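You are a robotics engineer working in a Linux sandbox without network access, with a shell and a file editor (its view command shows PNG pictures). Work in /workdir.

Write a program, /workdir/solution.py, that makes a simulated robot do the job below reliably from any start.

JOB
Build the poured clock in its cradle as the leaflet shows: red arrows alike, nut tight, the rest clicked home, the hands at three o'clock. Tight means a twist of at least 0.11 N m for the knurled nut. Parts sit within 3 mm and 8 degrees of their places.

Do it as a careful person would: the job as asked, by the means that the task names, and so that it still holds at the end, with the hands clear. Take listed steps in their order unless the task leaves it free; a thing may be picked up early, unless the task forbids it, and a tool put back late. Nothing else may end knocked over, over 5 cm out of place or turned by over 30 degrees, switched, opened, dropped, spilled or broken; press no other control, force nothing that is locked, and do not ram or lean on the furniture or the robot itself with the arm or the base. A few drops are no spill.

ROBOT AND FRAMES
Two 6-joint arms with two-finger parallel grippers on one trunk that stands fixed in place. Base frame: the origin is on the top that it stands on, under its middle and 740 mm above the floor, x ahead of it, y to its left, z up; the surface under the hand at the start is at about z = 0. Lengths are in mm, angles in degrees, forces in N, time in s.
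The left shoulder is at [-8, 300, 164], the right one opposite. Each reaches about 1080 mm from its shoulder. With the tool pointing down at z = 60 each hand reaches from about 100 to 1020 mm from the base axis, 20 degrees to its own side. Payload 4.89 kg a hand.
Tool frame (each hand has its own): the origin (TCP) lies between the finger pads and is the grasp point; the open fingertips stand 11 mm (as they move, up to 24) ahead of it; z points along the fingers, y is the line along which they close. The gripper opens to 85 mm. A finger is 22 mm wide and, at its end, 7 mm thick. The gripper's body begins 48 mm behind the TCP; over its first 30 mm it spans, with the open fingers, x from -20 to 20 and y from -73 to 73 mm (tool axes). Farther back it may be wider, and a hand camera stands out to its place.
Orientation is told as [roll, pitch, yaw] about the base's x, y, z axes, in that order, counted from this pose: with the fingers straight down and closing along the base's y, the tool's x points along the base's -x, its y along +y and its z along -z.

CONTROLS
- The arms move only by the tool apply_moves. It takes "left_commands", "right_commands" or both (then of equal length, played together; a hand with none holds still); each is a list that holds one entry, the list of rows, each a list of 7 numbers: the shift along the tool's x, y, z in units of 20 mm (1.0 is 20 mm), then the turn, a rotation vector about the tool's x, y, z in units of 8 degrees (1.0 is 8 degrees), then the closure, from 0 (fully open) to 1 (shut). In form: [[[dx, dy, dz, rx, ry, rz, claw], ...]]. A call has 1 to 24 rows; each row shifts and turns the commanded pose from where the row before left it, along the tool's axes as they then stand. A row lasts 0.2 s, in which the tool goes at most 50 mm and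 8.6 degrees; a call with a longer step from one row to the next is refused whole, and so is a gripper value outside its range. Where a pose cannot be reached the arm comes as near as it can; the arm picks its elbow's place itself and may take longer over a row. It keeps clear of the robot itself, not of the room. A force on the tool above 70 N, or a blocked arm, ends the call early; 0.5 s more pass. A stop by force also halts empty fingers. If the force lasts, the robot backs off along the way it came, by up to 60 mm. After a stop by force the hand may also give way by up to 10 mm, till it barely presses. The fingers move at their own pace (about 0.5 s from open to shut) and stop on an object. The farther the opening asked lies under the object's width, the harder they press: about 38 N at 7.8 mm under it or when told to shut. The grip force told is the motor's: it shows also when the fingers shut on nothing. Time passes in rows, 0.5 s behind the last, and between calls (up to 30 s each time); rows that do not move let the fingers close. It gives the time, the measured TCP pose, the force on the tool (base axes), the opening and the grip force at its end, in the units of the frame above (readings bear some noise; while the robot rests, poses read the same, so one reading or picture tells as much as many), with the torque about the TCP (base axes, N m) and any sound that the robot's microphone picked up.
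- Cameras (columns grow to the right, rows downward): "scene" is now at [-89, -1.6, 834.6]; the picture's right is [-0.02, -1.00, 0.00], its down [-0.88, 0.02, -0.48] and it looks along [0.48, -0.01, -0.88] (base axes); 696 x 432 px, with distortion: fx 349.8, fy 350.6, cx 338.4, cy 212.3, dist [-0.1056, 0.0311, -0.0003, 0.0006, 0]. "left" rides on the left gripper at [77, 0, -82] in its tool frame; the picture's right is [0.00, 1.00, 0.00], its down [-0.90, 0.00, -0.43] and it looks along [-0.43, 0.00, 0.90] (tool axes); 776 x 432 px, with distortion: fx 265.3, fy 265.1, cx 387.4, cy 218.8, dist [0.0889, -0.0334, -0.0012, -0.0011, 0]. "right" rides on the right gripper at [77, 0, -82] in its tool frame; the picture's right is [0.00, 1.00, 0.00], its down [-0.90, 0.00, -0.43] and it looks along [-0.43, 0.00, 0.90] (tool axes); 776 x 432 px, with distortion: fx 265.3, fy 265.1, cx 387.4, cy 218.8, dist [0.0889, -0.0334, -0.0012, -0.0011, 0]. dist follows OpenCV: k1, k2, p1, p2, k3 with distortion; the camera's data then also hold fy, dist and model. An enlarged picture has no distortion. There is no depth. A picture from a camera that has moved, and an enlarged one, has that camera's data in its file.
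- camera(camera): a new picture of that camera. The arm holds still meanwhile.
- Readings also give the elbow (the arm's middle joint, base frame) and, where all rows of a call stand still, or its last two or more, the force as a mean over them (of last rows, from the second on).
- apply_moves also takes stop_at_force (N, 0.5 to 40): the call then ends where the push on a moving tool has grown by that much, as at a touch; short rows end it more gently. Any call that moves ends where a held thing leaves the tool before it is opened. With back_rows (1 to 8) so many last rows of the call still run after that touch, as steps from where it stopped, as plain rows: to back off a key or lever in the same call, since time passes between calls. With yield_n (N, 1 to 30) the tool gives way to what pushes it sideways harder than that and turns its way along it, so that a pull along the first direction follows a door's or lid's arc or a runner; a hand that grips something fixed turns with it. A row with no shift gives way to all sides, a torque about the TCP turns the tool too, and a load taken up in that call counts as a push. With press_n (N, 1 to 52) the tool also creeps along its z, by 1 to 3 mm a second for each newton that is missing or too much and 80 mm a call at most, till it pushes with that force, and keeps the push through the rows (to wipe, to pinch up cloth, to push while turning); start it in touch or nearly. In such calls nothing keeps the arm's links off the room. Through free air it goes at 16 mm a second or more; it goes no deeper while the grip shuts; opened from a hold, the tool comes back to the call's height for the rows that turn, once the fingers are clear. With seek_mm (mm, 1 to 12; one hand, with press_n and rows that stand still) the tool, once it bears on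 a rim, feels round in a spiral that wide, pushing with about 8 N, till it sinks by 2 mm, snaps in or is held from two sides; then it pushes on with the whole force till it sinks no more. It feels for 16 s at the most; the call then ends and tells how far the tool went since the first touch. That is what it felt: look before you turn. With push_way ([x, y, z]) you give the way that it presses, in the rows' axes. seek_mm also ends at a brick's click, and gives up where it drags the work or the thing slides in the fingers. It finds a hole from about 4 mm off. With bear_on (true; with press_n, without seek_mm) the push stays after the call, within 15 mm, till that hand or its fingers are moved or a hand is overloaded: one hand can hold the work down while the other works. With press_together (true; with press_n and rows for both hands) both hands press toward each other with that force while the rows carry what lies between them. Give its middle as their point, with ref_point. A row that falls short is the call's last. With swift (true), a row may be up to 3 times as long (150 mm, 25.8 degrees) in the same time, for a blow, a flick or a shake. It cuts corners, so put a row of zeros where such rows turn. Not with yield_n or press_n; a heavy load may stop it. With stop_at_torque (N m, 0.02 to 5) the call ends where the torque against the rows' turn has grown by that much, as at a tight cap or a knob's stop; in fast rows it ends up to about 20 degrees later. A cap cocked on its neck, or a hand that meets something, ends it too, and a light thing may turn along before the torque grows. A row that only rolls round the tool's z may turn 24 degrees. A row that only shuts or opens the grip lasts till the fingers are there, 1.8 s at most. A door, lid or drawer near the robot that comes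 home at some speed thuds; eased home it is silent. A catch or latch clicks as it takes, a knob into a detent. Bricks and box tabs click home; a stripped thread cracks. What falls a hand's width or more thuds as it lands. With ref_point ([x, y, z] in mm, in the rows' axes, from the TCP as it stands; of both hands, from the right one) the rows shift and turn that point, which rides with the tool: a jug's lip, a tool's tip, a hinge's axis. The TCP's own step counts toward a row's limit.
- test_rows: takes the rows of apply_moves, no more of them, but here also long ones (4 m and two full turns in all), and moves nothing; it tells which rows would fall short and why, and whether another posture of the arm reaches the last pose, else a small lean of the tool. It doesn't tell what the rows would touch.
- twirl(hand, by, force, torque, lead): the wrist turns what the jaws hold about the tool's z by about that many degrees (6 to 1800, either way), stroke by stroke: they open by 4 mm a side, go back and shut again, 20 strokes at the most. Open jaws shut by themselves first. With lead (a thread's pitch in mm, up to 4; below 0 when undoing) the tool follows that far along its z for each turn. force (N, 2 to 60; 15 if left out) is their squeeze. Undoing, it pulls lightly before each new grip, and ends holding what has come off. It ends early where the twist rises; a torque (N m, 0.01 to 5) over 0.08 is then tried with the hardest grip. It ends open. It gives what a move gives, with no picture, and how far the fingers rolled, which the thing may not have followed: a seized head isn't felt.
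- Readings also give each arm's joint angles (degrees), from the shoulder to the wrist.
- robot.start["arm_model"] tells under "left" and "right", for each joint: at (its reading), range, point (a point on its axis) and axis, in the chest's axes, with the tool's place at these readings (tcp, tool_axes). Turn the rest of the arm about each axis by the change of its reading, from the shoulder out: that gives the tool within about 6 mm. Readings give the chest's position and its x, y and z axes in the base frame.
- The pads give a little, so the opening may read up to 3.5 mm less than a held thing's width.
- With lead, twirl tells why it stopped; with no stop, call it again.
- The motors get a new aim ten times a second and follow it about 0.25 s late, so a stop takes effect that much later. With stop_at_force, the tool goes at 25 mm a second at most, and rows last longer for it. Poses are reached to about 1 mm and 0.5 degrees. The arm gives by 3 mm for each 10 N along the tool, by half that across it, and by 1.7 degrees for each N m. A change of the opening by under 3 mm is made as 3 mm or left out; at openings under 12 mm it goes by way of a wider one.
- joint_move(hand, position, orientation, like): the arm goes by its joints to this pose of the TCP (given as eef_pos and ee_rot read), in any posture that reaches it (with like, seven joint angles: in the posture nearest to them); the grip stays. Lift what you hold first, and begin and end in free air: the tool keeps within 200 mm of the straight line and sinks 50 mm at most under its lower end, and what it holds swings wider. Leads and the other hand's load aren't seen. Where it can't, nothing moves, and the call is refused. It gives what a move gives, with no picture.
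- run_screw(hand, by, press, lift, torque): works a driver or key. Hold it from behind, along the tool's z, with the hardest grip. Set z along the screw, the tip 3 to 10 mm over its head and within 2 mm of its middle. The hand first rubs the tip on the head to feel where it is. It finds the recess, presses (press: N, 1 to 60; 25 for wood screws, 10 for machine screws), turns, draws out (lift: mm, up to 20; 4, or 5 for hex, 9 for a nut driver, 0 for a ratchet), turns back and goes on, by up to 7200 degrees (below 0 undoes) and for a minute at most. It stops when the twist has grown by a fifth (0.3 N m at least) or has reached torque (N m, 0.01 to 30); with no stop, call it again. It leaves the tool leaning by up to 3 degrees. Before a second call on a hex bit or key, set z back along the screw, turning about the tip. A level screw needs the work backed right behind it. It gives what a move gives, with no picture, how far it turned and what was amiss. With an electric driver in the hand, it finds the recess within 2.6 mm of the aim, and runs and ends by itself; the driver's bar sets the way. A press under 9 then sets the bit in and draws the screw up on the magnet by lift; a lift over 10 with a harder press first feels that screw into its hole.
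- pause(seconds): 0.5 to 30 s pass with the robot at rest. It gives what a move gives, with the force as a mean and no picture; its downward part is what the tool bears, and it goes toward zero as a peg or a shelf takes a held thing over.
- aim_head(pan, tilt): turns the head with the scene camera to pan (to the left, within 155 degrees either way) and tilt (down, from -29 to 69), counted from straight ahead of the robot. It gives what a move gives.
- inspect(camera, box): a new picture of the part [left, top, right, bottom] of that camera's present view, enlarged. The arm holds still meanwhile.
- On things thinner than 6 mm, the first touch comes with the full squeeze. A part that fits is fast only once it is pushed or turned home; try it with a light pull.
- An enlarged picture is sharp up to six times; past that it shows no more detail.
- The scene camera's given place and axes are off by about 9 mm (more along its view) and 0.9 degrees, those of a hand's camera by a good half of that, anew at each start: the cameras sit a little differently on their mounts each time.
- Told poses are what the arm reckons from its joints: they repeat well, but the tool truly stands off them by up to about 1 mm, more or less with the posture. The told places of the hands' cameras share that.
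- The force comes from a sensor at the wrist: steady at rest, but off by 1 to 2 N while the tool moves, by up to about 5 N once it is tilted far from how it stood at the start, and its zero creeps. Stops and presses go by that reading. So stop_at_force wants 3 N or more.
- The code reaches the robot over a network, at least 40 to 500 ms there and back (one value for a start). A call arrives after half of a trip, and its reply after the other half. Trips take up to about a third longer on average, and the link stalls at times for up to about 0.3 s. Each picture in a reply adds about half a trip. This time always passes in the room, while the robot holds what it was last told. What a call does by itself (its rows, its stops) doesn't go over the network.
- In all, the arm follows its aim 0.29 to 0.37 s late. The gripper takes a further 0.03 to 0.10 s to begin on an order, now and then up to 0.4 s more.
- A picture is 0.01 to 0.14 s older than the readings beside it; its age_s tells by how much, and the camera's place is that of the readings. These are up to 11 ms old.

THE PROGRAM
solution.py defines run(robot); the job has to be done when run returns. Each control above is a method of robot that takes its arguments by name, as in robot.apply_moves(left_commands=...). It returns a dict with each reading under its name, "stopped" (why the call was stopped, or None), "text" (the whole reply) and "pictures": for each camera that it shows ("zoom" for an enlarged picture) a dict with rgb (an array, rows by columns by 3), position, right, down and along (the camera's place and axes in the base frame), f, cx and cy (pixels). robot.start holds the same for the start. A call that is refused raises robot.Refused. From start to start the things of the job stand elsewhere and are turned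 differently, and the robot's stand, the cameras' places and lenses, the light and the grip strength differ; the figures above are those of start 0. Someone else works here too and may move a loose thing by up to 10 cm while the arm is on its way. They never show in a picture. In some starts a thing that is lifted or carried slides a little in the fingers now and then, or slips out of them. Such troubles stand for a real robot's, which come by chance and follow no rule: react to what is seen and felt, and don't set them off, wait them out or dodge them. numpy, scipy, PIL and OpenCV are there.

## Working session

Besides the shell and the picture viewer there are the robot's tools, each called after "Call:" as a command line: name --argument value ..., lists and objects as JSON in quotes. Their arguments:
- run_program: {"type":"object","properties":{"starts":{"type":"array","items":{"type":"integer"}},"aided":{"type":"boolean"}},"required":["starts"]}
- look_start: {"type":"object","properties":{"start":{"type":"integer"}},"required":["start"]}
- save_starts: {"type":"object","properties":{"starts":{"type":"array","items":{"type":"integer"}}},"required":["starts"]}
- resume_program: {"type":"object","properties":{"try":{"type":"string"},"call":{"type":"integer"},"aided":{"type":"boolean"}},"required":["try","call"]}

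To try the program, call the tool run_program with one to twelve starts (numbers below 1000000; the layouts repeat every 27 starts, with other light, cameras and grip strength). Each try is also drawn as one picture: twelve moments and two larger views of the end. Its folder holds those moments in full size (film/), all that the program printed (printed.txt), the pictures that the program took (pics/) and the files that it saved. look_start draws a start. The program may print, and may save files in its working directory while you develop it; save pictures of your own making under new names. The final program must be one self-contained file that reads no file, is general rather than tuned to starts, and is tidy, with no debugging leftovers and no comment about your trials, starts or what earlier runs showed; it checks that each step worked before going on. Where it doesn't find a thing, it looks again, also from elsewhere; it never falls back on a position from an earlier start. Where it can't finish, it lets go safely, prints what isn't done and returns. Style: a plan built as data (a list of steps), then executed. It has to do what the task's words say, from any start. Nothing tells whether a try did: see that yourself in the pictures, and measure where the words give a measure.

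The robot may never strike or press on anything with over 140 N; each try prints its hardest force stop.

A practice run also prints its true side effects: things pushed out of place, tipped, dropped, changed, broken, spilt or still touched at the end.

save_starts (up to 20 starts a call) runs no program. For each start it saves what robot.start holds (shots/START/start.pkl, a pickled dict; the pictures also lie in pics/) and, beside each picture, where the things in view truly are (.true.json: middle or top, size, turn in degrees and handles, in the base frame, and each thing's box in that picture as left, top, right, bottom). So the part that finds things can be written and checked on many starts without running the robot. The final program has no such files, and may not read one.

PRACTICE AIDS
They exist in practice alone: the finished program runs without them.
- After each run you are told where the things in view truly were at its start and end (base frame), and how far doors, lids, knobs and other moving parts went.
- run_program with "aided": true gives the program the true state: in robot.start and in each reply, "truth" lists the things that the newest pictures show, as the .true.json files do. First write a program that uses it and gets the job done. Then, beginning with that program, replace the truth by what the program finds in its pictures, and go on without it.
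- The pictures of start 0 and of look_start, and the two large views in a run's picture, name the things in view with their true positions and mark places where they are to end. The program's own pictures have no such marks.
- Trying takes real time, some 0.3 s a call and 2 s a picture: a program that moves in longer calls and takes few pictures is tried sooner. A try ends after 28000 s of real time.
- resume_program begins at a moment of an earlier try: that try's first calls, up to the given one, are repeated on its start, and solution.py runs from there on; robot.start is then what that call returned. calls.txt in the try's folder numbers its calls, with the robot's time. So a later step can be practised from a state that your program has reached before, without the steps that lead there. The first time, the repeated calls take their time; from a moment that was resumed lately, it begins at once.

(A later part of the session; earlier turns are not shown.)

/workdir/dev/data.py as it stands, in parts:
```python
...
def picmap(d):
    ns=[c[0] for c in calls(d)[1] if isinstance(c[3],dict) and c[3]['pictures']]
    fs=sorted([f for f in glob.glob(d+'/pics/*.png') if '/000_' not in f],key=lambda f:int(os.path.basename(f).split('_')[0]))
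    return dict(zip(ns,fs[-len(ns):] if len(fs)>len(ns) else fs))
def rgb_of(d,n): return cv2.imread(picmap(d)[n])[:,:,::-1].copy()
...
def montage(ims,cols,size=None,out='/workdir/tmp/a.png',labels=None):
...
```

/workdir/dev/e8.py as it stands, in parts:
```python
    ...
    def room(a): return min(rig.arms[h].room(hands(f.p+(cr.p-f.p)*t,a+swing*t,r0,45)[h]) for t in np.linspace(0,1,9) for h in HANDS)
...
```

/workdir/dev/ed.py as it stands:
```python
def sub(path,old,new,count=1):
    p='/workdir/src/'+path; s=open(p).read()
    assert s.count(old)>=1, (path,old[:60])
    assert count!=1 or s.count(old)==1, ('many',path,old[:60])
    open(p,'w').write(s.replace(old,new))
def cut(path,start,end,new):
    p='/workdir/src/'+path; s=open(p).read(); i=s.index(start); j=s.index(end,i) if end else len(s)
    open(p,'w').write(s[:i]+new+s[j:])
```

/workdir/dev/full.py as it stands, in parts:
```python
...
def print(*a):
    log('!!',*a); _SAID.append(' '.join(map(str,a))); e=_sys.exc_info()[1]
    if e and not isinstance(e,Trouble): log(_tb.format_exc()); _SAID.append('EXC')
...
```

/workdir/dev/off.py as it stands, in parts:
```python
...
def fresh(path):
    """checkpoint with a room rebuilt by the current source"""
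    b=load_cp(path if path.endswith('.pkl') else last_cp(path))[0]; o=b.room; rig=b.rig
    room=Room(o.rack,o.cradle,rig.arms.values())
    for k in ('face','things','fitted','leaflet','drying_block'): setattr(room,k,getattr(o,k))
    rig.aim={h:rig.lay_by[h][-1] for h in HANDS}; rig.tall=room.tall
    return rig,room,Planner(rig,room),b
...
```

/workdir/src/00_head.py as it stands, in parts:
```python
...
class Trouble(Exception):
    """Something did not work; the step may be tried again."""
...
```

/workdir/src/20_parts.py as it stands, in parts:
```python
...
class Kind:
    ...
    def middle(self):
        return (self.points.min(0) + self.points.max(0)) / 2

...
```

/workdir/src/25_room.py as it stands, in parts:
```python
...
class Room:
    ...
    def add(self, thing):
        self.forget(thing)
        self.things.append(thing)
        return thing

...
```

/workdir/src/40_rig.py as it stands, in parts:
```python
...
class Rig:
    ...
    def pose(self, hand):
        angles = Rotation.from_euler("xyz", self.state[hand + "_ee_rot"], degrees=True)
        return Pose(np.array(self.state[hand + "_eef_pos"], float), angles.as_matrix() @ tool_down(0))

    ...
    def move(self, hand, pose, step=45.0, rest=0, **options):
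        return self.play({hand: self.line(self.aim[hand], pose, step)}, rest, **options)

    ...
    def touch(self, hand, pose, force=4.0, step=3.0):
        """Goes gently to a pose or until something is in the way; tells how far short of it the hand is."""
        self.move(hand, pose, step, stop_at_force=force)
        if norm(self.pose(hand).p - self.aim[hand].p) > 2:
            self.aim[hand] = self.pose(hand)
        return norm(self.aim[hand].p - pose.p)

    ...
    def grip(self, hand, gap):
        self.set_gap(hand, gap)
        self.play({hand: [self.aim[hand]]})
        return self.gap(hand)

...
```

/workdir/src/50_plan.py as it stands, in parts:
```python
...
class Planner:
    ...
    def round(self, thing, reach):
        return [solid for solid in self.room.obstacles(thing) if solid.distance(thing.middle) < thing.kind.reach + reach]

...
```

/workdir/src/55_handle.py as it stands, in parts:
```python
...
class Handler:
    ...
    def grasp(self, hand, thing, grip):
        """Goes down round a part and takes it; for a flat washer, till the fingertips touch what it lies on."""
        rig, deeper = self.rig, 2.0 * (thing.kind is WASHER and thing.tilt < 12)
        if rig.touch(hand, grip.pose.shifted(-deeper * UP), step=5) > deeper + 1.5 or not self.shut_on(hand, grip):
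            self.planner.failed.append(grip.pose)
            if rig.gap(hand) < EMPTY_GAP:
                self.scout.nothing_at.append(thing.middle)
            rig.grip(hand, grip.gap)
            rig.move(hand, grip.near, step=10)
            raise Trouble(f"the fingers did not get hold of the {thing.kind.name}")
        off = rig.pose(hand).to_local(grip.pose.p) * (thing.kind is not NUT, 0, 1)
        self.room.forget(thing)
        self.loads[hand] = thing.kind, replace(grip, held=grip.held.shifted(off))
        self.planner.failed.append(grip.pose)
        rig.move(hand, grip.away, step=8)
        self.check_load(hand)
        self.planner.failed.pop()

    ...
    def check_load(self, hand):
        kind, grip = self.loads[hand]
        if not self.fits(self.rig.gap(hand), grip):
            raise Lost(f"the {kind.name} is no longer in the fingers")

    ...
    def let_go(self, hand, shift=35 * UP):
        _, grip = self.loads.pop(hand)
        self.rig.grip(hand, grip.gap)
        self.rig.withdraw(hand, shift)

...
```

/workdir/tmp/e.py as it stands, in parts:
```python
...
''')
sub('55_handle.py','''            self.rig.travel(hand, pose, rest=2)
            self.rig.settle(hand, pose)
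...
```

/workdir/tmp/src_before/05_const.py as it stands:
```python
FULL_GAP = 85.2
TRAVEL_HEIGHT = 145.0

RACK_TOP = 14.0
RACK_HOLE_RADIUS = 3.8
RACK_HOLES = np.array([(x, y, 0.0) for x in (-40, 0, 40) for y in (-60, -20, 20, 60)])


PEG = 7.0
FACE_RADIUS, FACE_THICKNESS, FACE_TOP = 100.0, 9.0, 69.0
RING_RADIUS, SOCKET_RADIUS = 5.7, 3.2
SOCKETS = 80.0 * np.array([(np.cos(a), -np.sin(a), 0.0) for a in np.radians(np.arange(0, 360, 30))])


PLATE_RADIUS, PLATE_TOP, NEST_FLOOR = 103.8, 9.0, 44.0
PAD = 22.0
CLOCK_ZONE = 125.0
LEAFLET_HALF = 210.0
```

```bash
cd /workdir && cat src/60_build.py src/05_const.py; cat dev/off.py; cat dev/mk.sh; cat dev/st.sh
```

```text
# ---------------------------------------------------------------- the job

PIN_TOP, THREAD_START = 100.5, 78.0
HOME_HEIGHT = {WASHER: FACE_TOP, NUT: 72.0, HOUR_HAND: 82.0, MINUTE_HAND: 89.0, CAP: 95.5}
NUT_TORQUE = 0.16


class Builder:
    """The steps of the job. Each checks its own result, raises Trouble if that is wanting, and can be taken up again."""

    def __init__(self, robot):
        self.rig = Rig(robot)
        self.scout = Scout(self.rig)
        self.room = self.handler = None
        self.free_sockets = {LARGE: [0, 3, 6, 9], SMALL: [1, 2, 4, 5, 7, 8, 10, 11]}

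    def look_round(self):
        self.scout.find_fixtures()
        self.room, self.handler = self.scout.room, Handler(self.rig, self.scout)
        self.room.drying_block = [Solid.rod(self.scout.find_face(), 0, 0, 52, -FACE_TOP, -FACE_THICKNESS)]
        self.scout.survey()

    def clear_cradle(self):
        """Moves aside the parts that the face would cover; looks longer while the kit is not all accounted for."""
        centre, empty_looks = self.room.cradle.p, 0

        def covered_later(thing):
            return thing.kind is not MOVEMENT and apart(thing.middle, centre) < CLOCK_ZONE

        for look in range(7):
            self.scout.look_round(centre, self.scout.side + 30 * look + vec(45, 135, -135, -45))
            moved = {thing: self.handler.work_free(thing) for thing in self.scout.each(covered_later)}
            if any(moved.values()):
                continue
            if any(apart(thing.middle, centre) < PLATE_RADIUS + 5 for thing in moved):
                break
            empty_looks += 1
            if self.room.complete or empty_looks > 1:
                return
        raise Trouble("a part cannot be got out of the cradle")

    def seat_movement(self):
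        cradle = self.room.cradle
        poses = [flat_pose(at_height(cradle.p, NEST_FLOOR), cradle.yaw + turned) for turned in (0, 90, 180, 270)]
        self.lay_in(Seats(MOVEMENT, poses, 18, 3), gap=24)

    def lay_face(self):
        """Lays the face a little anticlockwise, as the nut will take it along."""
        goal = flat_pose(at_height(self.room.cradle.p, FACE_TOP), self.room.cradle.yaw + 2)
        for _ in range(4):
            face = self.scout.find_face()
            if apart(face.p, goal.p) < 3 and abs(wrap(face.yaw - goal.yaw)) < 3.5:
                return
            FaceCarry(self.rig, self.room, goal).run()
            self.room.face = goal
        raise Trouble("the face does not lie as the cradle's arrow shows")

    def thread_washer(self):
        self.lay_in(Seats.round(WASHER, [self.on_shaft(FACE_TOP)], PIN_TOP + 5 - FACE_TOP, 5), gap=13)

    def screw_nut(self):
        rig, home = self.rig, flat_pose(self.on_shaft(HOME_HEIGHT[NUT]), 0)
        self.place(Seats.round(NUT, [self.on_shaft(THREAD_START)], PIN_TOP + 5 - THREAD_START, 2.5))
        for _ in range(5):
            hand, above = self.feel_top(NUT, home, 12, lead=25)
            if not -2.3 < above < 10:
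                rig.withdraw(hand, 30 * UP)
                self.give_up_seat(NUT)
            hand = self.come_down(home.p + (max(above, 0) + 3) * UP, NUT.width, 30, lead=25)
            tight = rig.twirl(hand, float(np.clip(360 * (above + 1), 360, 1100)), NUT_TORQUE, lead=1.0)
            rig.withdraw(hand, 30 * UP)
            if tight and abs(above) < 2:
                return self.note(NUT, home)
        raise Trouble("the nut does not get tight")

    def measure_face(self):
        if apart(self.scout.find_face().p, self.room.cradle.p) > 3:
            raise Trouble("the face has shifted in the cradle")

    def square_face(self):
        """Turns the face back by its six o'clock marker if it has crept round on the shaft."""
        rig, cradle = self.rig, self.room.cradle
        for limit in (3.5, 3.5, 4.5, 6):
            face = self.scout.find_face_by_markers()
            if abs(wrap(face.yaw - cradle.yaw)) < limit:
                return
            marker, goal = (flat_pose(face.p, yaw).to_base(SOCKETS[6]) for yaw in (face.yaw, cradle.yaw))
            hand = self.come_down(marker + 2.5 * UP, 24, 24, lead=15, yaws=[cradle.yaw])
            rig.touch(hand, rig.aim[hand].shifted(goal - marker + 3 * unit(goal - marker)), force=10, step=1.5)
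            rig.move(hand, rig.aim[hand].shifted(-2 * unit(goal - marker)))
            rig.withdraw(hand, 30 * UP)
        raise Trouble("the face does not turn back to where the arrows are alike")

    def set_marker(self, kind):
        sockets = {i: self.room.face.to_base(SOCKETS[i]) for i in self.free_sockets[kind]}
        home = self.click_in(Seats.round(kind, sockets.values(), PEG + 6, 4), gap=0)
        self.free_sockets[kind].remove(min(sockets, key=lambda i: apart(sockets[i], home.p)))

    def set_hand(self, kind, hour):
        home = flat_pose(self.on_shaft(HOME_HEIGHT[kind]), self.room.face.yaw - 30 * hour)
        if self.room.still_loose([kind]):
            if self.handler.entered:
                self.point_hand(kind, home)
            self.click_in(Seats(kind, [home], PIN_TOP + 5 - home.p[2], 4), gap=8)
        if abs(self.askew(kind, home)) > 8:
            raise Trouble(f"the {kind.name} does not point at {hour}")

    def askew(self, kind, home, quarters=(0,)):
        """By how much a hand of the clock is seen to be turned away from its home."""
        hand, _ = self.scout.stand_over(home.p, self.scout.OVER_CLOCK, self.scout.side)
        return self.scout.find_blade(hand, kind, home, quarters) or 0

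    def point_hand(self, kind, home):
        """Takes a hand of the clock that has fallen on the shaft askew gently round it, between open fingertips."""
        rig, (along, half, _) = self.rig, widest_corner(kind)
        for limit in (3, 3, 3, 3, 4, 5, 6):
            askew = self.askew(kind, home, (0, 90, 180, -90))
            now, gap = home.yaw + askew, 2 * half + 8
            if abs(askew) < limit or any(fast.kind in POINTERS and abs(wrap(fast.pose.yaw - now)) < 9 for fast in self.room.fitted):
                return
            hand = self.come_down(home.p + along * heading(now) - 2.5 * UP, gap, gap, lead=25, yaws=[wrap(now, 180), wrap(now, 180) + 180])
            angles = np.linspace(0, np.clip(askew, -45, 45) + np.sign(askew) * np.degrees(4 / along), 13)[1:]
            rig.play({hand: [rig.aim[hand].turned(turn(UP, -angle), home.p) for angle in angles]}, stop_at_force=4)
            rig.withdraw(hand, 30 * UP)

    def set_cap(self):
        self.click_in(Seats.round(CAP, [self.on_shaft(HOME_HEIGHT[CAP])], 10, 2.6), gap=0)

    def stand_back(self):
        for hand in HANDS:
            self.rig.park(hand)

    def on_shaft(self, height):
        return at_height(self.room.face.p, height)

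    def note(self, kind, home):
        self.room.note_fitted(Thing(kind, home))
        self.handler.entered = None
        return home

    def give_up_seat(self, kind):
        """Has a part that is not where it was put looked for again."""
        self.scout.leads.append(self.handler.entered.p)
        self.handler.entered = None
        raise Trouble(f"the {kind.name} is not in its seat")

    def place(self, seats, force=0):
        """Fetches a part, lowers it into a seat and lets go, unless an earlier try may have left it there; tells where."""
        if self.handler.entered is None:
            hand = self.handler.fetch(seats)
            self.handler.insert(hand, seats)
            if force and not self.rig.clicked:
                self.rig.press(hand, force)
                self.rig.press(hand, 3, rows=5)
            self.handler.let_go(hand)
        return self.handler.entered

    def lay_in(self, seats, gap):
        """Places a part and feels with fingertips that stand a gap apart whether it lies right down."""
        home = self.place(seats)
        hand, above = self.feel_top(seats.kind, home, gap, lead=25)
        self.rig.withdraw(hand, 50 * UP)
        return self.note(seats.kind, home) if -1.6 < above < 2.5 else self.give_up_seat(seats.kind)

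    def click_in(self, seats, gap):
        """Places a part and, until it clicks, presses on it ever harder with fingertips that stand a gap apart."""
        rig, kind, home = self.rig, seats.kind, self.place(seats, force=14)
        if not rig.clicked:
            hand, above = self.feel_top(kind, home, gap, lead=12)
            for force in (20, 32, 44, 52) if -2.5 < above < 4 else ():
                if not rig.clicked:
                    rig.press(hand, force, rows=10)
            rig.withdraw(hand, 45 * UP)
        if not rig.clicked:
            hand, above = self.feel_top(kind, home, gap, lead=12)
            rig.withdraw(hand, 20 * UP)
            if not -2.5 < above < 4:
                self.give_up_seat(kind)
            if above > 0.8:
                raise Trouble(f"the {kind.name} has not clicked home")
        return self.note(kind, home)

    def come_down(self, point, width, gap, lead, yaws=(0, 45, -45, 90, -90)):
        """Lowers a hand's fingertips, a gap apart, to where they would be at a point when shut to a width; tells the hand."""
        rig = self.rig
        for hand, yaw in product(sorted(HANDS, key=lambda h: apart(rig.aim[h].p, point)), yaws):
            pose = Pose(point + tip_ahead(width) * UP, tool_down(yaw))
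            if rig.arms[hand].can_take(pose):
                rig.park(OTHER[hand])
                if rig.aim[hand].p[2] < pose.p[2] + lead:
                    rig.withdraw(hand, (pose.p[2] + lead - rig.aim[hand].p[2]) * UP)
                if path := rig.route(hand, pose.shifted(lead * UP), [pose]):
                    rig.grip(hand, gap)
                    rig.follow(hand, path, rest=2)
                    rig.settle(hand, pose.shifted(lead * UP))
                    rig.touch(hand, pose)
                    return hand
        raise Trouble(f"no hand reaches {point.round()}")

    def feel_top(self, kind, home, gap, lead):
        """Brings fingertips down on a part; tells the hand, and how far above its home the part stands."""
        hand = self.come_down(home.p + (kind.height - 3) * UP, gap, gap, lead + 3)
        return hand, self.rig.pose(hand).p[2] - tip_ahead(gap) - home.p[2] - kind.height

    def recover(self):
        """Gets the hands empty and out of the way, and has things looked at from another side next time."""
        self.scout.side = wrap(self.scout.side + 70)
        with suppress(Trouble, self.rig.robot.Refused):
            if self.handler:
                self.handler.empty_hands()
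            self.stand_back()


@dataclass
class Step:
    words: str
    action: callable
    arguments: tuple = ()


PLAN = [
    Step("find the cradle, the rack, the face and the loose parts", Builder.look_round),
    Step("move aside what the face would cover", Builder.clear_cradle),
    Step("lay the movement in the nest", Builder.seat_movement),
    Step("lay the face on it, red arrows alike", Builder.lay_face),
    Step("put the washer on the shaft", Builder.thread_washer),
    Step("screw the nut tight", Builder.screw_nut),
    Step("check that the face has kept its place", Builder.measure_face),
    *[Step(f"click large marker {n + 1} of 4 home", Builder.set_marker, (LARGE,)) for n in range(4)],
    Step("check that the red arrows are still alike", Builder.square_face),
    *[Step(f"click small marker {n + 1} of 8 home", Builder.set_marker, (SMALL,)) for n in range(8)],
    Step("check the red arrows once more", Builder.square_face),
    Step("click the hour hand on, pointing at three", Builder.set_hand, (HOUR_HAND, 3)),
    Step("click the minute hand on, pointing at twelve", Builder.set_hand, (MINUTE_HAND, 12)),
    Step("click the cap on", Builder.set_cap),
    Step("take the hands clear", Builder.stand_back),
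]
ATTEMPTS = 8


def carry_out(builder, step):
    """Tries a step until it has worked, whatever it was that went wrong; tells whether it has."""
    for _ in range(ATTEMPTS):
        try:
            step.action(builder, *step.arguments)
            return True
        except Exception as trouble:
            print(f"{step.words}: {trouble}")
            builder.recover()
    return False


def run(robot):
    builder = Builder(robot)
    for number, step in enumerate(PLAN):
        if not carry_out(builder, step):
            print("Not done:", "; ".join(step.words for step in PLAN[number:]))
            return
    print("The clock is built.")
FULL_GAP, EMPTY_GAP, PAD = 85.2, 0.7, 22.0
TRAVEL_HEIGHT = 145.0

RACK_TOP, RACK_HOLE_RADIUS = 14.0, 3.8
RACK_HOLES = np.array([(x, y, 0.0) for x in (-40, 0, 40) for y in (-60, -20, 20, 60)])

FACE_RADIUS, FACE_THICKNESS, FACE_TOP = 100.0, 9.0, 69.0
RING_RADIUS, SOCKET_RADIUS, PEG = 5.7, 3.2, 7.0
SOCKETS = 80.0 * np.array([(np.cos(a), -np.sin(a), 0.0) for a in np.radians(np.arange(0, 360, 30))])

PLATE_RADIUS, PLATE_TOP, NEST_FLOOR, NEST_TOP = 103.8, 9.0, 44.0, 50.0
CLOCK_ZONE = 125.0
LEAFLET_HALF = 210.0


# offline planner harness
from data import *
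import time
KN={k.name:k for k in SMALL_KINDS+POINTERS+[MOVEMENT]}
class _O:
    def __setstate__(s,d): s.__dict__.update(d)
def load_cp(path):
    G=globals()
    class U(pickle.Unpickler):
        def persistent_load(s,k): return None if k=='robot' else KN[k]
        def find_class(s,m,n): return G.get(n,_O) if m=='sol' else super().find_class(m,n)
    return U(open(path,'rb')).load()
def last_cp(d): return max(glob.glob(d+'/cp_*.pkl'),key=lambda f:int(f.split('_')[-1][:-4]))
def rebuilt(d,path=None):
    b=load_cp(path or last_cp(d))[0]
    class R: start=calls(d)[0]
    rig=Rig(R); room=Room(b.room.rack,b.room.cradle,rig.arms.values()); room.face=b.room.face; room.things=b.room.things
    rig.aim={h:rig.lay_by[h][-1] for h in HANDS}
    return rig,room,Planner(rig,room),b
def fresh(path):
    """checkpoint with a room rebuilt by the current source"""
    b=load_cp(path if path.endswith('.pkl') else last_cp(path))[0]; o=b.room; rig=b.rig
    room=Room(o.rack,o.cradle,rig.arms.values())
    for k in ('face','things','fitted','leaflet','drying_block'): setattr(room,k,getattr(o,k))
    rig.aim={h:rig.lay_by[h][-1] for h in HANDS}; rig.tall=room.tall
    return rig,room,Planner(rig,room),b
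class StubRobot:
    class Refused(Exception): pass
    def test_rows(s,**k): return {'text':'ok'}
#!/bin/bash
# mk.sh ["python dict args for CFG"] [extra files] : dev build of the whole program
cd /workdir; echo "CFG=dict($1)" > tmp/cfg.py; shift
cat src/*.py dev/x1.py dev/proxy_head.py dev/spy.py dev/full.py "$@" tmp/cfg.py dev/proxy_tail.py > solution.py; python3 -m py_compile solution.py
#!/bin/bash
# st.sh DIR [from-step] [to-step] : the main events
awk -v a=${2:-0} -v b=${3:-99} '/^STEP/{on=($2>=a&&$2<=b)} on' $1/log.txt | grep -E '^(STEP|>> (grasp|hand|search|put)|<< (feel|bring|set_a|nudge|exam|find_f|find_b|still_there F)|!!|Traceback)' | sed -e 's/small marker/sm/g; s/large marker/lg/g; s/<< examine/ex/; s/^!! [^:]*:/!!/' | awk '{k=$0; gsub(/[0-9.]+s$/,"",k); if(k!=p) print; p=k}' | cut -c1-${W:-120}
```

```bash
cd /workdir && cat > tmp/e1.py <<'EOF'
from ed import *
sub('55_handle.py','''        rig.move(hand, grip.away, step=8)
        self.check_load(hand)
''','''        if all(rig.touch(hand, grip.away, force=12, step=5) > 3 for _ in range(2)):
            self.room.add(thing)
            self.let_go(hand, grip.near.p - grip.pose.p)
            raise Trouble(f"the {thing.kind.name} does not come away")
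        self.check_load(hand)
''')
EOF
dev/py ../tmp/e1.py; dev/st.sh runs/051_start153 21 22 | head -60; ls runs/051_start153/*.pkl | tail -5; cat src/25_room.py | sed -n 1,199p
```

```text
STEP 21 1164 click the hour hand on, pointing at three real3839 cpu424
ex hour hand [409.5 -80.0 15.4] t3 b-90 fit0.81 40s
>> grasp right hour hand [409.5 -80.0 15.4] t3 b-90 fit0.81 w16.0 gap25 skew0.0 lean0 held[-0.0 0.0 25.5] at[409.5 -64.0
!! a part slipped out of the fingers
>> search hour hand
ex hour hand [415.0 -17.0 2.5] t170 b-61 fit0.81 21s
<< set_aside False 2s
<< nudge True 22s
>> search hour hand
ex hour hand [415.0 -16.8 2.9] t167 b-69 fit0.79 40s
<< set_aside False 2s
<< nudge True 30s
>> search hour hand
ex hour hand [415.0 -16.8 2.9] t168 b-69 fit0.78 25s
<< set_aside False 1s
<< nudge True 23s
>> search hour hand
ex hour hand [415.5 -13.4 3.0] t166 b-64 fit0.78 24s
<< set_aside False 2s
<< nudge True 35s
>> search hour hand
ex hour hand [414.8 -13.4 2.9] t167 b-60 fit0.76 18s
<< set_aside False 1s
<< nudge True 31s
>> search hour hand
ex hour hand [414.7 -13.1 3.1] t166 b-61 fit0.78 22s
<< set_aside False 1s
<< nudge True 19s
>> search hour hand
ex hour hand [400.6 -12.1 3.2] t165 b-58 fit0.70 16s
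<< set_aside False 1s
<< nudge True 18s
>> search hour hand
!! found no hour hand that can be picked up
ex hour hand [393.8 -11.8 2.4] t175 b51 fit0.72 30s
<< set_aside False 1s
<< nudge True 17s
>> search hour hand
ex hour hand [393.6 -11.9 2.4] t175 b4 fit0.76 25s
<< set_aside False 1s
<< nudge True 21s
>> search hour hand
ex hour hand [394.0 -11.9 2.5] t175 b40 fit0.72 25s
<< set_aside False 1s
<< nudge True 25s
>> search hour hand
ex hour hand [393.9 -11.9 2.3] t176 b4 fit0.76 27s
<< set_aside False 1s
<< nudge True 25s
>> search hour hand
ex hour hand [393.6 -11.9 2.6] t175 b50 fit0.73 27s
<< set_aside False 1s
<< nudge True 26s
>> search hour hand
ex hour hand [393.6 -11.9 2.4] t175 b27 fit0.73 30s
<< set_aside False 1s
<< nudge True 33s
>> search hour hand
ex hour hand [393.6 -11.8 2.4] t176 b37 fit0.71 32s
<< set_aside False 1s
runs/051_start153/cp_847.pkl
runs/051_start153/cp_894.pkl
runs/051_start153/cp_939.pkl
runs/051_start153/cp_984.pkl
runs/051_start153/ident.pkl
# ---------------------------------------------------------------- the room

@dataclass(eq=False)
class Solid:
    """A prism along its frame's z: a box of these half sizes, widened all round by a radius."""

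    pose: Pose
    half: np.ndarray
    radius: float = 0.0

    @classmethod
    def box(cls, frame, *spans):
        spans = np.array(spans, float)
        return cls(Pose(frame.to_base(spans.mean(1)), frame.R), np.ptp(spans, axis=1) / 2)

    @classmethod
    def rod(cls, frame, x, y, radius, *span):
        return replace(cls.box(frame, (x, x), (y, y), span), radius=radius)

    @classmethod
    def round(cls, frame, piece):
        """The solid round a convex piece of a part."""
        low, high = piece.min(0), piece.max(0)
        if len(piece) >= len(circle(1)):
            return cls.rod(frame, 0, 0, high[0], low[2], high[2])
        return cls.box(frame, *zip(low, high))

    @property
    def top(self):
        return self.pose.p[2] + self.half[2]

    @property
    def corners(self):
        corners = np.array(list(product((-1, 1), repeat=3))) * self.half
        return self.pose.to_base((corners[:, None] + circle(self.radius, 16)).reshape(-1, 3))

    def distance(self, points):
        x, y, z = np.moveaxis(np.abs(self.pose.to_local(points)) - self.half, -1, 0)
        flat = np.hypot(np.maximum(x, 0), np.maximum(y, 0)) + np.minimum(np.maximum(x, y), 0) - self.radius
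        return np.hypot(np.maximum(flat, 0), np.maximum(z, 0)) + np.minimum(np.maximum(flat, z), 0)


def clearance(solids, points):
    """For each point, the distance to the nearest solid."""
    least = np.full(np.shape(points)[:-1], 1000.0)
    for solid in solids:
        least = np.minimum(least, solid.distance(points))
    return least


def clearances(solids, points, shifts, most=6.0):
    """For each shift of a cloud of points, its distance to the nearest solid, as far as that is under most."""
    middle = shifts.mean(0)
    spread, least = np.linalg.norm(shifts - middle, axis=1).max(), np.full(len(shifts), most)
    for solid in solids:
        close = points[solid.distance(points + middle) < spread + most]
        least = np.minimum(least, solid.distance(shifts[:, None] + close).min(1, initial=most))
    return least


def swept(solids, points, shift=0 * UP):
    """The least distance from any solid of points that are moved along a straight line."""
    return clearances(solids, points, np.linspace(0 * UP, shift, int(norm(shift) / 6) + 1)).min()


@dataclass(eq=False)
class Thing:
    """A loose part as last seen."""

    kind: Kind
    pose: Pose
    fit: float = 0.0
    sure: bool = False

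    @property
    def middle(self):
        return self.pose.to_base(self.kind.middle)

    @property
    def tilt(self):
        return lean_of(self.pose.R[:, 2])

    @property
    def foot(self):
        return float(self.pose.to_base(self.kind.points)[:, 2].min())

    @property
    def solids(self):
        return [Solid.round(self.pose, piece) for piece in self.kind.pieces]


def leaflet_at(foot, half_width):
    """The space that a leaflet takes up as it leans back from the middle of its foot."""
    return Solid.box(Pose(foot.p, foot.R @ turn(heading(90), 36)), (-4, 200), (-half_width, half_width), (0, 330))


class Room:
    """What stands on the table: floors that parts may lie on, walls that they may not, and the parts."""

    def __init__(self, rack, cradle, arms):
        rack, here = Pose(at_height(rack.p, 0), rack.R), flat_pose(np.zeros(3), 0)
        self.rack, self.cradle = rack, cradle
        self.face = None
        self.things = []
        self.table = Solid.box(here, (-2000, 2000), (-2000, 2000), (-50, 0))
        self.bars = [Solid.box(rack, (x - 14, x + 14), (y - 4, y + 4), (0, 12))
                     for x, y in ((95, 50), (95, 8), (145, 50), (145, -9.5), (95, -55))]
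        self.stands = [Solid.box(rack, (-60, 60), (-80, 80), (0, RACK_TOP)), Solid.box(rack, (60, 176), (-80, 80), (0, 4)),
                       Solid.box(rack, (-60, 0), (-180, -80), (0, 4)), Solid.rod(cradle, 0, 0, PLATE_RADIUS, 0, PLATE_TOP)]
        self.leaflet = leaflet_at(flat_pose(cradle.to_base(vec(160, 0, 0)), cradle.yaw), 330)
        self.other_leaflet = leaflet_at(flat_pose(cradle.to_base(vec(180, -900, 0)), cradle.yaw), 255)
        self.back_wall = Solid.box(cradle, (405, 500), (-1500, 1500), (0, 1200))
        self.robot = [Solid.rod(here, 0, 0, 52, 0, 900)] + [Solid.rod(here, *arm.base[:2], 77, 0, 200) for arm in arms]
        nest = ((-34, -16), NEST_TOP), ((-16, 16), NEST_FLOOR), ((16, 34), NEST_TOP)
        self.cradle_parts = ([Solid.box(cradle, (-34, 34), span, (0, top)) for span, top in nest]
                             + [Solid.rod(cradle, *89 * heading(angle)[:2], 5, 0, 60) for angle in range(-15, 345, 60)]
                             + [Solid.rod(cradle, -30, y, 3.5, 0, 12) for y in (-62, 62)])
        self.drying_block = []
        self.fitted = []

    @property
    def disc(self):
        return [Solid.rod(self.face, 0, 0, FACE_RADIUS, -FACE_THICKNESS, 0)] if self.face else []

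    @property
    def floors(self):
        """Highest first."""
        return sorted([self.table, *self.stands, *self.bars, *self.disc], key=lambda solid: -solid.top)

    @property
    def walls(self):
        fitted = [solid for thing in self.fitted for solid in thing.solids]
        return [*self.tall, *self.robot, *self.cradle_parts, *self.drying_block, *self.disc, *fitted]

    @property
    def tall(self):
        return [self.leaflet, self.other_leaflet, self.back_wall]

    @property
    def pointers(self):
        return [thing for thing in self.things if thing.kind in POINTERS]

    def shift_face(self, face):
        """Notes that the face has moved a little with the markers in it."""
        for marker in (thing for thing in self.fitted if thing.kind in MARKERS):
            marker.pose = Pose(face.to_base(self.face.to_local(marker.pose.p)), marker.pose.R)
        self.face = face

    def explains(self, thing):
        """Whether what looks like another loose part is a marker in its socket, or the hub of a hand that fits better."""
        if thing.kind in POINTERS:
            return any(other.fit > thing.fit and norm(other.pose.p - thing.pose.p) < 6 for other in self.pointers)
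        return any(other.kind in MARKERS and other.solids[0].distance(thing.middle) < 1.5 for other in self.fitted)

    def note_fitted(self, thing):
        self.fitted.append(thing)
        self.things = [other for other in self.things if self.still_loose([other.kind])]

    def still_loose(self, kinds):
        """Those of some kinds of which not all parts are in the clock yet."""
        return [kind for kind in kinds if sum(thing.kind is kind for thing in self.fitted) < kind.count]

    @property
    def complete(self):
        """Whether every part of the kit has been seen or fitted."""
        return all(sum(thing.kind is kind for thing in self.things + self.fitted) >= kind.count for kind in KIT)

    def within(self, point):
        """Whether a point lies in the part of the table where the job's parts can be."""
        x, y, _ = self.cradle.to_local(point)
        return point[0] > -90 and x < 260 and -600 < y < 480

    def others(self, thing):
        """The loose parts without whatever is noted at a part's place."""
        return [other for other in self.things if thing is None or norm(other.middle - thing.middle) > 8]

    def forget(self, thing):
        self.things = self.others(thing)

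    def add(self, thing):
        self.forget(thing)
        self.things.append(thing)
        return thing

    def obstacles(self, but=None):
        return self.floors + self.walls + [solid for thing in self.others(but) for solid in thing.solids]

    def level(self, point):
        """The height of the highest floor under a point, or just over it."""
        return next(floor.top for floor in self.floors
                    if floor.top < point[2] + 20 and floor.distance(at_height(point, floor.top - 0.5)) <= 0)

    def hidden(self, eye, points):
        """The share of some points that walls hide from an eye."""
        sights = points[:, None] + (eye - points)[:, None] * np.linspace(0.02, 0.8, 40)[:, None]
        walls = [wall for wall in self.walls if wall.distance(points[0]) < 200]
        return float(np.mean(clearance(walls, sights).min(1) < 0.5))
```

```bash
cd /workdir && cat src/20_parts.py src/26_hand.py
```

```text
# ---------------------------------------------------------------- the parts

def circle(radius, count=36):
    angles = np.linspace(0, 2 * np.pi, count, endpoint=False)
    return radius * np.stack([np.cos(angles), np.sin(angles), np.zeros(count)], 1)


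def lathe(*profile):
    return np.concatenate([circle(radius) + z * UP for radius, z in profile])


def slab(top, *edge):
    return np.array([(x, side * y, z) for x, y in edge for side in (-1, 1) for z in (0, top)], float)


@dataclass(eq=False)
class Kind:
    """A kind of part, upright as in the clock: convex pieces, and round edges as (radius, height, side they face)."""

    name: str
    colour: str
    pieces: list
    rims: list
    width: float
    height: float
    tilts: tuple
    symmetry: int = 0
    count: int = 1

    @property
    def points(self):
        return np.concatenate(self.pieces)

    @property
    def middle(self):
        return (self.points.min(0) + self.points.max(0)) / 2

    @property
    def reach(self):
        return float(np.linalg.norm(self.points - self.middle, axis=1).max())


def marker(name, colour, radius, tilts, count):
    pieces = [lathe((radius, 0), (radius, 8.1), (radius - 1.4, 9.5)), lathe((3, 0), (3, -6), (2, -PEG))]
    rims = [(radius - 1.4, 9.5, 1), (radius, 0, -1), (2.5, 0.5 - PEG, -1)]
    return Kind(name, colour, pieces, rims, 2 * radius, 9.5, tilts, count=count)


def pointer(name, hole, tail, *blade):
    pieces = [lathe((8, 0), (8, 6.5)), slab(2, *blade), slab(2, (-18, tail), (0, tail))]
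    rims = [(8, 6.5, 1), (hole, 6.5, 1), (hole, 0, -1)]
    return Kind(name, "white", pieces, rims, 16, 6.5, (0, 180, 65, -65, 100, -100), symmetry=1)


def widest_corner(kind):
    """Where the blade of a clock's hand is widest."""
    return max(kind.pieces[1], key=lambda corner: corner[1])


SMALL = marker("small marker", "silver", 6.5, (90, 0, 180, 60), 8)
LARGE = marker("large marker", "gold", 9.0, (0, 90, 180, 45), 4)
NUT = Kind("nut", "gold", [lathe((9.8, 0), (9.8, 8))], [(4.2, 8, 1), (9.8, 8, 1), (4.2, 0, -1)], 20, 8, (0, 90))
WASHER = Kind("washer", "silver", [lathe((12, 0), (12, 3))], [(4.2, 3, 1), (12, 3, 1)], 24, 3, (0, 22, 38))
CAP = Kind("cap", "gold", [lathe((6, 0), (6, 6), (5.5, 7.6), (4.2, 8.9), (2.2, 9.7), (0.1, 10))], [(1.8, 0, -1), (6, 0, -1)], 12, 10, (0, 90, 180))
HOUR_HAND = pointer("hour hand", 2.8, 4.0, (0, 3.3), (35, 7.5), (50, 0.6))
MINUTE_HAND = pointer("minute hand", 1.8, 3.6, (0, 3.2), (50, 5.5), (70, 0.8))
MOVEMENT = Kind("movement", "black", [slab(16, (-28, 27), (-27, 28), (27, 28), (28, 27)), lathe((3.9, 16), (3.9, 38)),
                                      lathe((2.6, 38), (2.6, 45)), lathe((1.7, 45), (1.7, 56.5))], [], 56, 16, (0, 90, 123), symmetry=4)
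STRANGER = Kind("other kit's cap", "gold", [lathe((8, 0), (8, 7), (7.3, 9), (5.6, 10.6), (3, 11.6), (0.1, 12))], [], 16, 12, (0,))
MARKERS, POINTERS = [SMALL, LARGE], [HOUR_HAND, MINUTE_HAND]
SMALL_KINDS = [*MARKERS, NUT, WASHER, CAP, STRANGER]
KIT = [MOVEMENT, WASHER, NUT, *MARKERS, *POINTERS, CAP]


def tip_ahead(gap):
    """How far the fingertips stand ahead of the TCP; they swing on links 57.5 mm long."""
    return float(np.sqrt(57.5 ** 2 - (gap / 2 - 5.7) ** 2) - 33)


def fingers(gap):
    """Boxes round both fingers as spans along the tool's axes."""
    tip, inner = tip_ahead(gap), gap / 2
    sections = [(PAD / 2, 7, 0, 7), (PAD / 2, 12.5, 7, 30), (14, 21, 30, 38), (14, 31, 38, 57), (19.5, 14, 38, 57)]
    return [((-width, width), sorted((side * inner, side * (inner + thickness))), (tip - back, tip - front))
            for width, thickness, front, back in sections for side in (-1, 1)]


def body(gap):
    """Boxes round the rest of the gripper, its camera and the wrist."""
    links = 63 + 10 * gap / FULL_GAP
    return [((-20, 20), sorted((side * 12, side * (gap / 2 + 40))), (-48, min(tip_ahead(gap) - 57, -40))) for side in (-1, 1)] + [
        ((-20, 20), (-links, links), (-95, -48)), ((-40, 40), (-42, 42), (-160, -75)), ((-58, -35), (-25, 25), (-118, -73)),
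        ((35, 100), (-23, 23), (-125, -74)), ((-50, 50), (-50, 50), (-290, -160))]


def skin(boxes, spacing):
    """Points all over the surface of boxes."""
    points = []
    for spans in boxes:
        grid = np.stack(np.meshgrid(*[np.linspace(a, b, int((b - a) / spacing) + 2) for a, b in spans]), -1)
        outer = np.ones(grid.shape[:3], bool)
        outer[1:-1, 1:-1, 1:-1] = False
        points.append(grid[outer])
    return np.concatenate(points)


@lru_cache(maxsize=None)
def hand_skin(gap, spacing):
    """Points all over a hand, closer together on the fingers."""
    return np.concatenate([skin(fingers(gap), spacing), skin(body(gap), 3 * spacing)])


@lru_cache(maxsize=None)
def hand_outline():
    """A few points on the open hand, without the wrist."""
    return skin(fingers(FULL_GAP / 2)[:2] + body(FULL_GAP)[:-1], 30)


@lru_cache(maxsize=None)
def finger_skin(gap, width):
    """Points all over the fingers before they shut on a part, and on their tips once they have."""
    return np.concatenate([skin(fingers(gap)[2:], 4), skin(fingers(gap)[:2] + fingers(width)[:2], 2.5)])
```

```bash
cd /workdir && cat dev/data.py; grep -n "nudge\|examine" runs/051_start153/log.txt | sed -n '/hour/p' | head -30; ls runs/051_start153/ | head -50; ls runs/051_start153/pics | tail -3
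```

```text
import pickle,glob,os,sys
exec(''.join(open(f).read() for f in sorted(glob.glob('/workdir/src/*.py'))))
@lru_cache(None)
def calls(d):
    f=open(d+'/calls.pkl','rb'); start=pickle.load(f); C=[]
    while True:
        try: C.append(pickle.load(f))
        except Exception: return start,C
@lru_cache(None)
def picmap(d):
    ns=[c[0] for c in calls(d)[1] if isinstance(c[3],dict) and c[3]['pictures']]
    fs=sorted([f for f in glob.glob(d+'/pics/*.png') if '/000_' not in f],key=lambda f:int(os.path.basename(f).split('_')[0]))
    return dict(zip(ns,fs[-len(ns):] if len(fs)>len(ns) else fs))
def rgb_of(d,n): return cv2.imread(picmap(d)[n])[:,:,::-1].copy()
def dataset(d):
    D,T=pickle.load(open(d+'/data.pkl','rb'))
    for r in D: r['dir']=d
    return D,T
def view_of(r): return View(rgb_of(r['dir'],r['n']),Pose(*r['camera']),r['focal'],r['centre'],np.zeros(5))
def montage(ims,cols,size=None,out='/workdir/tmp/a.png',labels=None):
    size=size or ims[0].shape[1::-1]; L=[]
    for i,im in enumerate(ims):
        im=np.clip(im,0,255).astype(np.uint8)
        if im.ndim==2: im=np.dstack([im]*3)
        im=cv2.resize(im,size,interpolation=cv2.INTER_AREA)[:,:,::-1].copy()
        if labels: cv2.putText(im,str(labels[i]),(3,12),0,0.42,(0,0,0),3); cv2.putText(im,str(labels[i]),(3,12),0,0.42,(255,255,255),1)
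        L.append(im)
    while len(L)%cols: L.append(np.zeros_like(L[0]))
    cv2.imwrite(out,np.vstack([np.hstack(L[i:i+cols]) for i in range(0,len(L),cols)]))
SETS=['/workdir/runs/'+s for s in '011_start0 011_start1 011_start5 011_start9 011_start11 011_start16 011_start20 011_start22 010_start6 010_start12 010_start17 009_start2'.split()]
def calib(d):
    f=d+'/calib.pkl'
    if not os.path.exists(f):
        D,T=dataset(d)
        v=view_of([r for r in D if r['tag']=='scene2'][0])
        rack,_=rack_in(v,flat_pose(vec(300,-100,14),0),(220,380),1.4)
        S=[]
        for r in D:
            if r['tag']=='rack':
                v=view_of(r); s=rack_sighting(v,rack)
                if s: S.append((r['cam'],v,*s))
        m,rack=adjust_mounts(S,rack)
        pickle.dump(({h:(m[h].p,m[h].R) for h in m},rack.p,rack.yaw,len(S)),open(f,'wb'))
    m,p,yaw,n=pickle.load(open(f,'rb'))
    return {h:Pose(*m[h]) for h in m},flat_pose(p,yaw)
def cview(r): return view_of(r).mounted(calib(r['dir'])[0][r['cam']])
def tool_of(r):
    C=[c for c in calls(r['dir'])[1] if c[0]<=r['n'] and isinstance(c[3],dict) and 'time_s' in c[3]][-1][3]; h=r['cam']
    return Pose(np.array(C[h+'_eef_pos'],float),Rotation.from_euler('xyz',C[h+'_ee_rot'],degrees=True).as_matrix()@tool_down(0))
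def draw(im,uv,col=(255,0,255),closed=True,th=1):
    cv2.polylines(im,[np.round(np.asarray(uv)*16).astype(np.int32).reshape(-1,1,2)],closed,col,th,cv2.LINE_AA,4)
np.set_printoptions(suppress=True,linewidth=200,precision=2)
def snapv(d,pat):
    f=sorted(glob.glob(f'{d}/snap_*{pat}.pkl'))[0]; rgb,p,R,fo,ce,H=pickle.load(open(f,'rb'))
    return View(rgb,Pose(p,R),fo,ce,np.zeros(5)),{h:(Pose(*H[h][:2]),H[h][2]) for h in H}
def side_plan(v,c,half,step,gain=1.3,grid=5):
    n=unit(at_height(v.camera.p-c,0)); fr=Pose(c,np.stack([-UP,np.cross(n,-UP),n],1))
    pl=Plan(v,fr,half,step); im=np.clip(pl.rgb*gain,0,255).astype(np.uint8)
    for z in range(-50,150,1):
        r=int(round(pl.pixel(at_height(c,z))[0]))
        cv2.line(im,(0,r),(14 if z%grid==0 else 6,r),(255,0,255),1)
        if z%grid==0: cv2.putText(im,str(z),(16,r+4),0,0.4,(255,0,255),1)
    return pl,im
def view_at(d,n,corr=None):
    c=[c for c in calls(d)[1] if c[0]==n][0]; p=dict(c[3]['pictures']['zoom']); p['rgb']=rgb_of(d,n); v=View.of(p)
    return v.mounted(corr[c[2]['camera']]) if corr else v
def mounts_of(d,upto=46):
    C=[c for c in calls(d)[1] if c[1]=='inspect' and c[0]<=upto]
    rack,_=rack_in(view_at(d,C[0][0]),flat_pose(vec(300,-100,14),0),(220,380),1.4); rack=Pose(at_height(rack.p,14),rack.R); S=[]
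    for c in C[1:11]:
        v=view_at(d,c[0]); s=rack_sighting(v,rack)
        if s: S.append((c[2]['camera'],v,*s))
    return adjust_mounts(S,rack)
1610:>> examine hour hand [409.9 -80.7 15.0] t0 b-90 fit0.77
1622:<< examine hour hand [409.5 -80.0 15.4] t3 b-90 fit0.81 40s
1650:>> examine hour hand [415.1 -16.9 2.9] t180 b-61 fit0.82
1658:<< examine hour hand [415.0 -17.0 2.5] t170 b-61 fit0.81 21s
1662:>> nudge hour hand [415.0 -17.0 2.5] t170 b-61 fit0.81
1674:>> examine hour hand [429.1 -2.9 2.5] t170 b-61 fit0.00
1683:<< examine hour hand [415.0 -16.8 2.9] t167 b-69 fit0.79 40s
1687:>> nudge hour hand [415.0 -16.8 2.9] t167 b-69 fit0.79
1698:>> examine hour hand [418.1 -5.3 2.9] t167 b-69 fit0.00
1707:<< examine hour hand [415.0 -16.8 2.9] t168 b-69 fit0.78 25s
1711:>> nudge hour hand [415.0 -16.8 2.9] t168 b-69 fit0.78
1722:>> examine hour hand [415.0 -4.8 2.9] t168 b-69 fit0.00
1731:<< examine hour hand [415.5 -13.4 3.0] t166 b-64 fit0.78 24s
1735:>> nudge hour hand [415.5 -13.4 3.0] t166 b-64 fit0.78
1751:>> examine hour hand [411.5 -6.4 3.0] t166 b-64 fit0.00
1759:<< examine hour hand [414.8 -13.4 2.9] t167 b-60 fit0.76 18s
1763:>> nudge hour hand [414.8 -13.4 2.9] t167 b-60 fit0.76
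1778:>> examine hour hand [409.2 -7.7 2.9] t167 b-60 fit0.00
1787:<< examine hour hand [414.7 -13.1 3.1] t166 b-61 fit0.78 22s
1791:>> nudge hour hand [414.7 -13.1 3.1] t166 b-61 fit0.78
1802:>> examine hour hand [399.3 -8.9 3.1] t166 b-61 fit0.00
1810:<< examine hour hand [400.6 -12.1 3.2] t165 b-58 fit0.70 16s
1814:>> nudge hour hand [400.6 -12.1 3.2] t165 b-58 fit0.70
1829:>> examine hour hand [392.8 -10.1 3.2] t165 b-58 fit0.00
1844:<< examine hour hand [393.8 -11.8 2.4] t175 b51 fit0.72 30s
1848:>> nudge hour hand [393.8 -11.8 2.4] t175 b51 fit0.72
1859:>> examine hour hand [390.3 -9.8 2.4] t175 b51 fit0.00
1873:<< examine hour hand [393.6 -11.9 2.4] t175 b4 fit0.76 25s
1877:>> nudge hour hand [393.6 -11.9 2.4] t175 b4 fit0.76
1888:>> examine hour hand [389.8 -10.8 2.4] t175 b4 fit0.00
calls.pkl
calls.txt
cp_0.pkl
cp_1033.pkl
cp_1095.pkl
cp_1161.pkl
cp_1164.pkl
cp_148.pkl
cp_1517.pkl
cp_299.pkl
cp_324.pkl
cp_362.pkl
cp_393.pkl
cp_511.pkl
cp_518.pkl
cp_585.pkl
cp_618.pkl
cp_669.pkl
cp_704.pkl
cp_711.pkl
cp_788.pkl
cp_847.pkl
cp_894.pkl
cp_939.pkl
cp_984.pkl
film
film.png
ident.pkl
log.txt
pics
printed.txt
solution.py
970_zoom.png
992_zoom.json
992_zoom.png
```

```bash
cd /workdir && sed -n '1650,1674p;1844,1859p' runs/051_start153/log.txt | cut -c1-190
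```

```text
>> examine hour hand [415.1 -16.9 2.9] t180 b-61 fit0.82
1195 test_ t=  every row is in reach
1196 apply t=2731.8  R6 p[468.7 -33.0 132.9] r[-0.1 -0.2 -79.8] F[-1.2 -1.2 -0.4] g24.8/0 
1197 inspe t= {'camera': 'right'} 
1198 apply t=2734.1  R5 p[370.6 -50.5 133.2] r[-0.1 -0.2 -79.8] F[-1.9 -1.1 -0.5] g24.8/0 
1199 inspe t= {'camera': 'right'} 
ID 2 hour hand 0.81 [415.0 -17.0 2.5] tilt170 6.0s
1200 inspe t= {'camera': 'right'} 
<< examine hour hand [415.0 -17.0 2.5] t170 b-61 fit0.81 21s
>> work_free hour hand [415.0 -17.0 2.5] t170 b-61 fit0.81
>> set_aside hour hand [415.0 -17.0 2.5] t170 b-61 fit0.81
<< set_aside False 2s
>> nudge hour hand [415.0 -17.0 2.5] t170 b-61 fit0.81
1201 test_ t=  every row is in reach
1202 apply t=2750.9  R24 p[390.4 -41.3 145.4] r[0.0 0.2 103.2] F[-1.4 -1.0 0.0] g0.0/31 
1203 apply t=2753.4  R8 p[393.5 -39.7 74.9] r[0.0 0.2 134.9] F[-1.0 -1.0 -0.8] g0.0/31 
1204 apply t=2754.9  R3 p[393.3 -38.7 73.7] r[0.0 0.2 134.9] F[-1.4 -1.0 -0.3] g0.0/30 
1205 apply t=2757.6 {'stop_at_force': 4.0} R9 p[392.5 -38.6 29.4] r[0.0 0.2 134.9] F[-1.2 -1.1 -0.3] g0.0/30 
1206 apply t=2760.5 {'stop_at_force': 8} R10 p[409.2 -21.5 29.5] r[0.0 0.2 134.9] F[-1.5 -1.3 0.5] g0.0/31 
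1207 apply t=2761.7  R1 p[407.2 -23.9 29.4] r[0.0 0.2 134.9] F[-1.3 -1.0 -0.2] g0.0/31 
1208 apply t=2763.7  R5 p[407.5 -24.0 74.0] r[0.0 0.2 134.9] F[-1.3 -1.2 -0.6] g0.0/31 
<< nudge True 22s
<< work_free True 24s
>> search hour hand
>> examine hour hand [429.1 -2.9 2.5] t170 b-61 fit0.00
<< examine hour hand [393.8 -11.8 2.4] t175 b51 fit0.72 30s
>> work_free hour hand [393.8 -11.8 2.4] t175 b51 fit0.72
>> set_aside hour hand [393.8 -11.8 2.4] t175 b51 fit0.72
<< set_aside False 1s
>> nudge hour hand [393.8 -11.8 2.4] t175 b51 fit0.72
1313 test_ t=  every row is in reach
1314 apply t=3063.2  R24 p[433.3 -29.3 74.3] r[0.0 0.0 149.8] F[-1.4 -1.5 -0.1] g0.0/30 
1315 apply t=3064.5  R2 p[433.2 -29.6 74.0] r[0.0 0.0 149.7] F[-1.6 -1.4 -0.2] g0.0/30 
1316 apply t=3067.2 {'stop_at_force': 4.0} R9 p[433.7 -29.4 29.2] r[0.0 0.0 149.7] F[-1.6 -1.0 -0.9] g0.0/30 
1317 apply t=3068.9 {'stop_at_force': 8} R4 p[426.5 -25.4 29.1] r[0.0 0.0 149.7] F[-1.7 -1.3 -0.6] g0.0/31 
1318 apply t=3070.0  R1 p[429.7 -26.5 29.1] r[0.0 0.0 149.7] F[-2.0 -1.3 -0.9] g0.0/31 
1319 apply t=3071.9  R5 p[429.3 -26.6 73.5] r[0.0 0.0 149.7] F[-1.7 -1.3 -0.4] g0.0/31 
<< nudge True 17s
<< work_free True 18s
>> search hour hand
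>> examine hour hand [390.3 -9.8 2.4] t175 b51 fit0.00
```

```bash
cd /workdir && cat > tmp/b1.py <<'EOF'
from off import *
d='/workdir/runs/051_start153'
rig,room,pl,b=fresh(d)
print([ (t.kind.name,t.middle.round(),round(t.tilt),round(t.pose.yaw)) for t in room.things])
print(room.rack.p,room.rack.yaw,room.cradle.p,room.cradle.yaw)
pm=picmap(d); ns=[n for n in pm if 1195<=n<=1200]; print(ns)
montage([rgb_of(d,n) for n in ns+[max(pm)]],2,size=(776,432))
EOF
dev/py ../tmp/b1.py
```

```text
[('minute hand', array([463., -98.,  15.]), 1, -88), ("other kit's cap", array([ 357., -405.,    6.]), 0, 1), ("other kit's cap", array([ 406., -405.,    6.]), 0, 0), ('cap', array([ 511., -296.,    5.]), 0, -1), ("other kit's cap", array([ 454., -405.,    6.]), 0, 0), ("other kit's cap", array([ 311., -406.,    6.]), 0, -2), ('hour hand', array([393., -12.,   2.]), 175, -166)]
[ 314.7  -110.14    0.  ] -0.08548980915933166 [360.02 109.62   0.  ] 0.020893833936801106
[1197, 1199, 1200]
```

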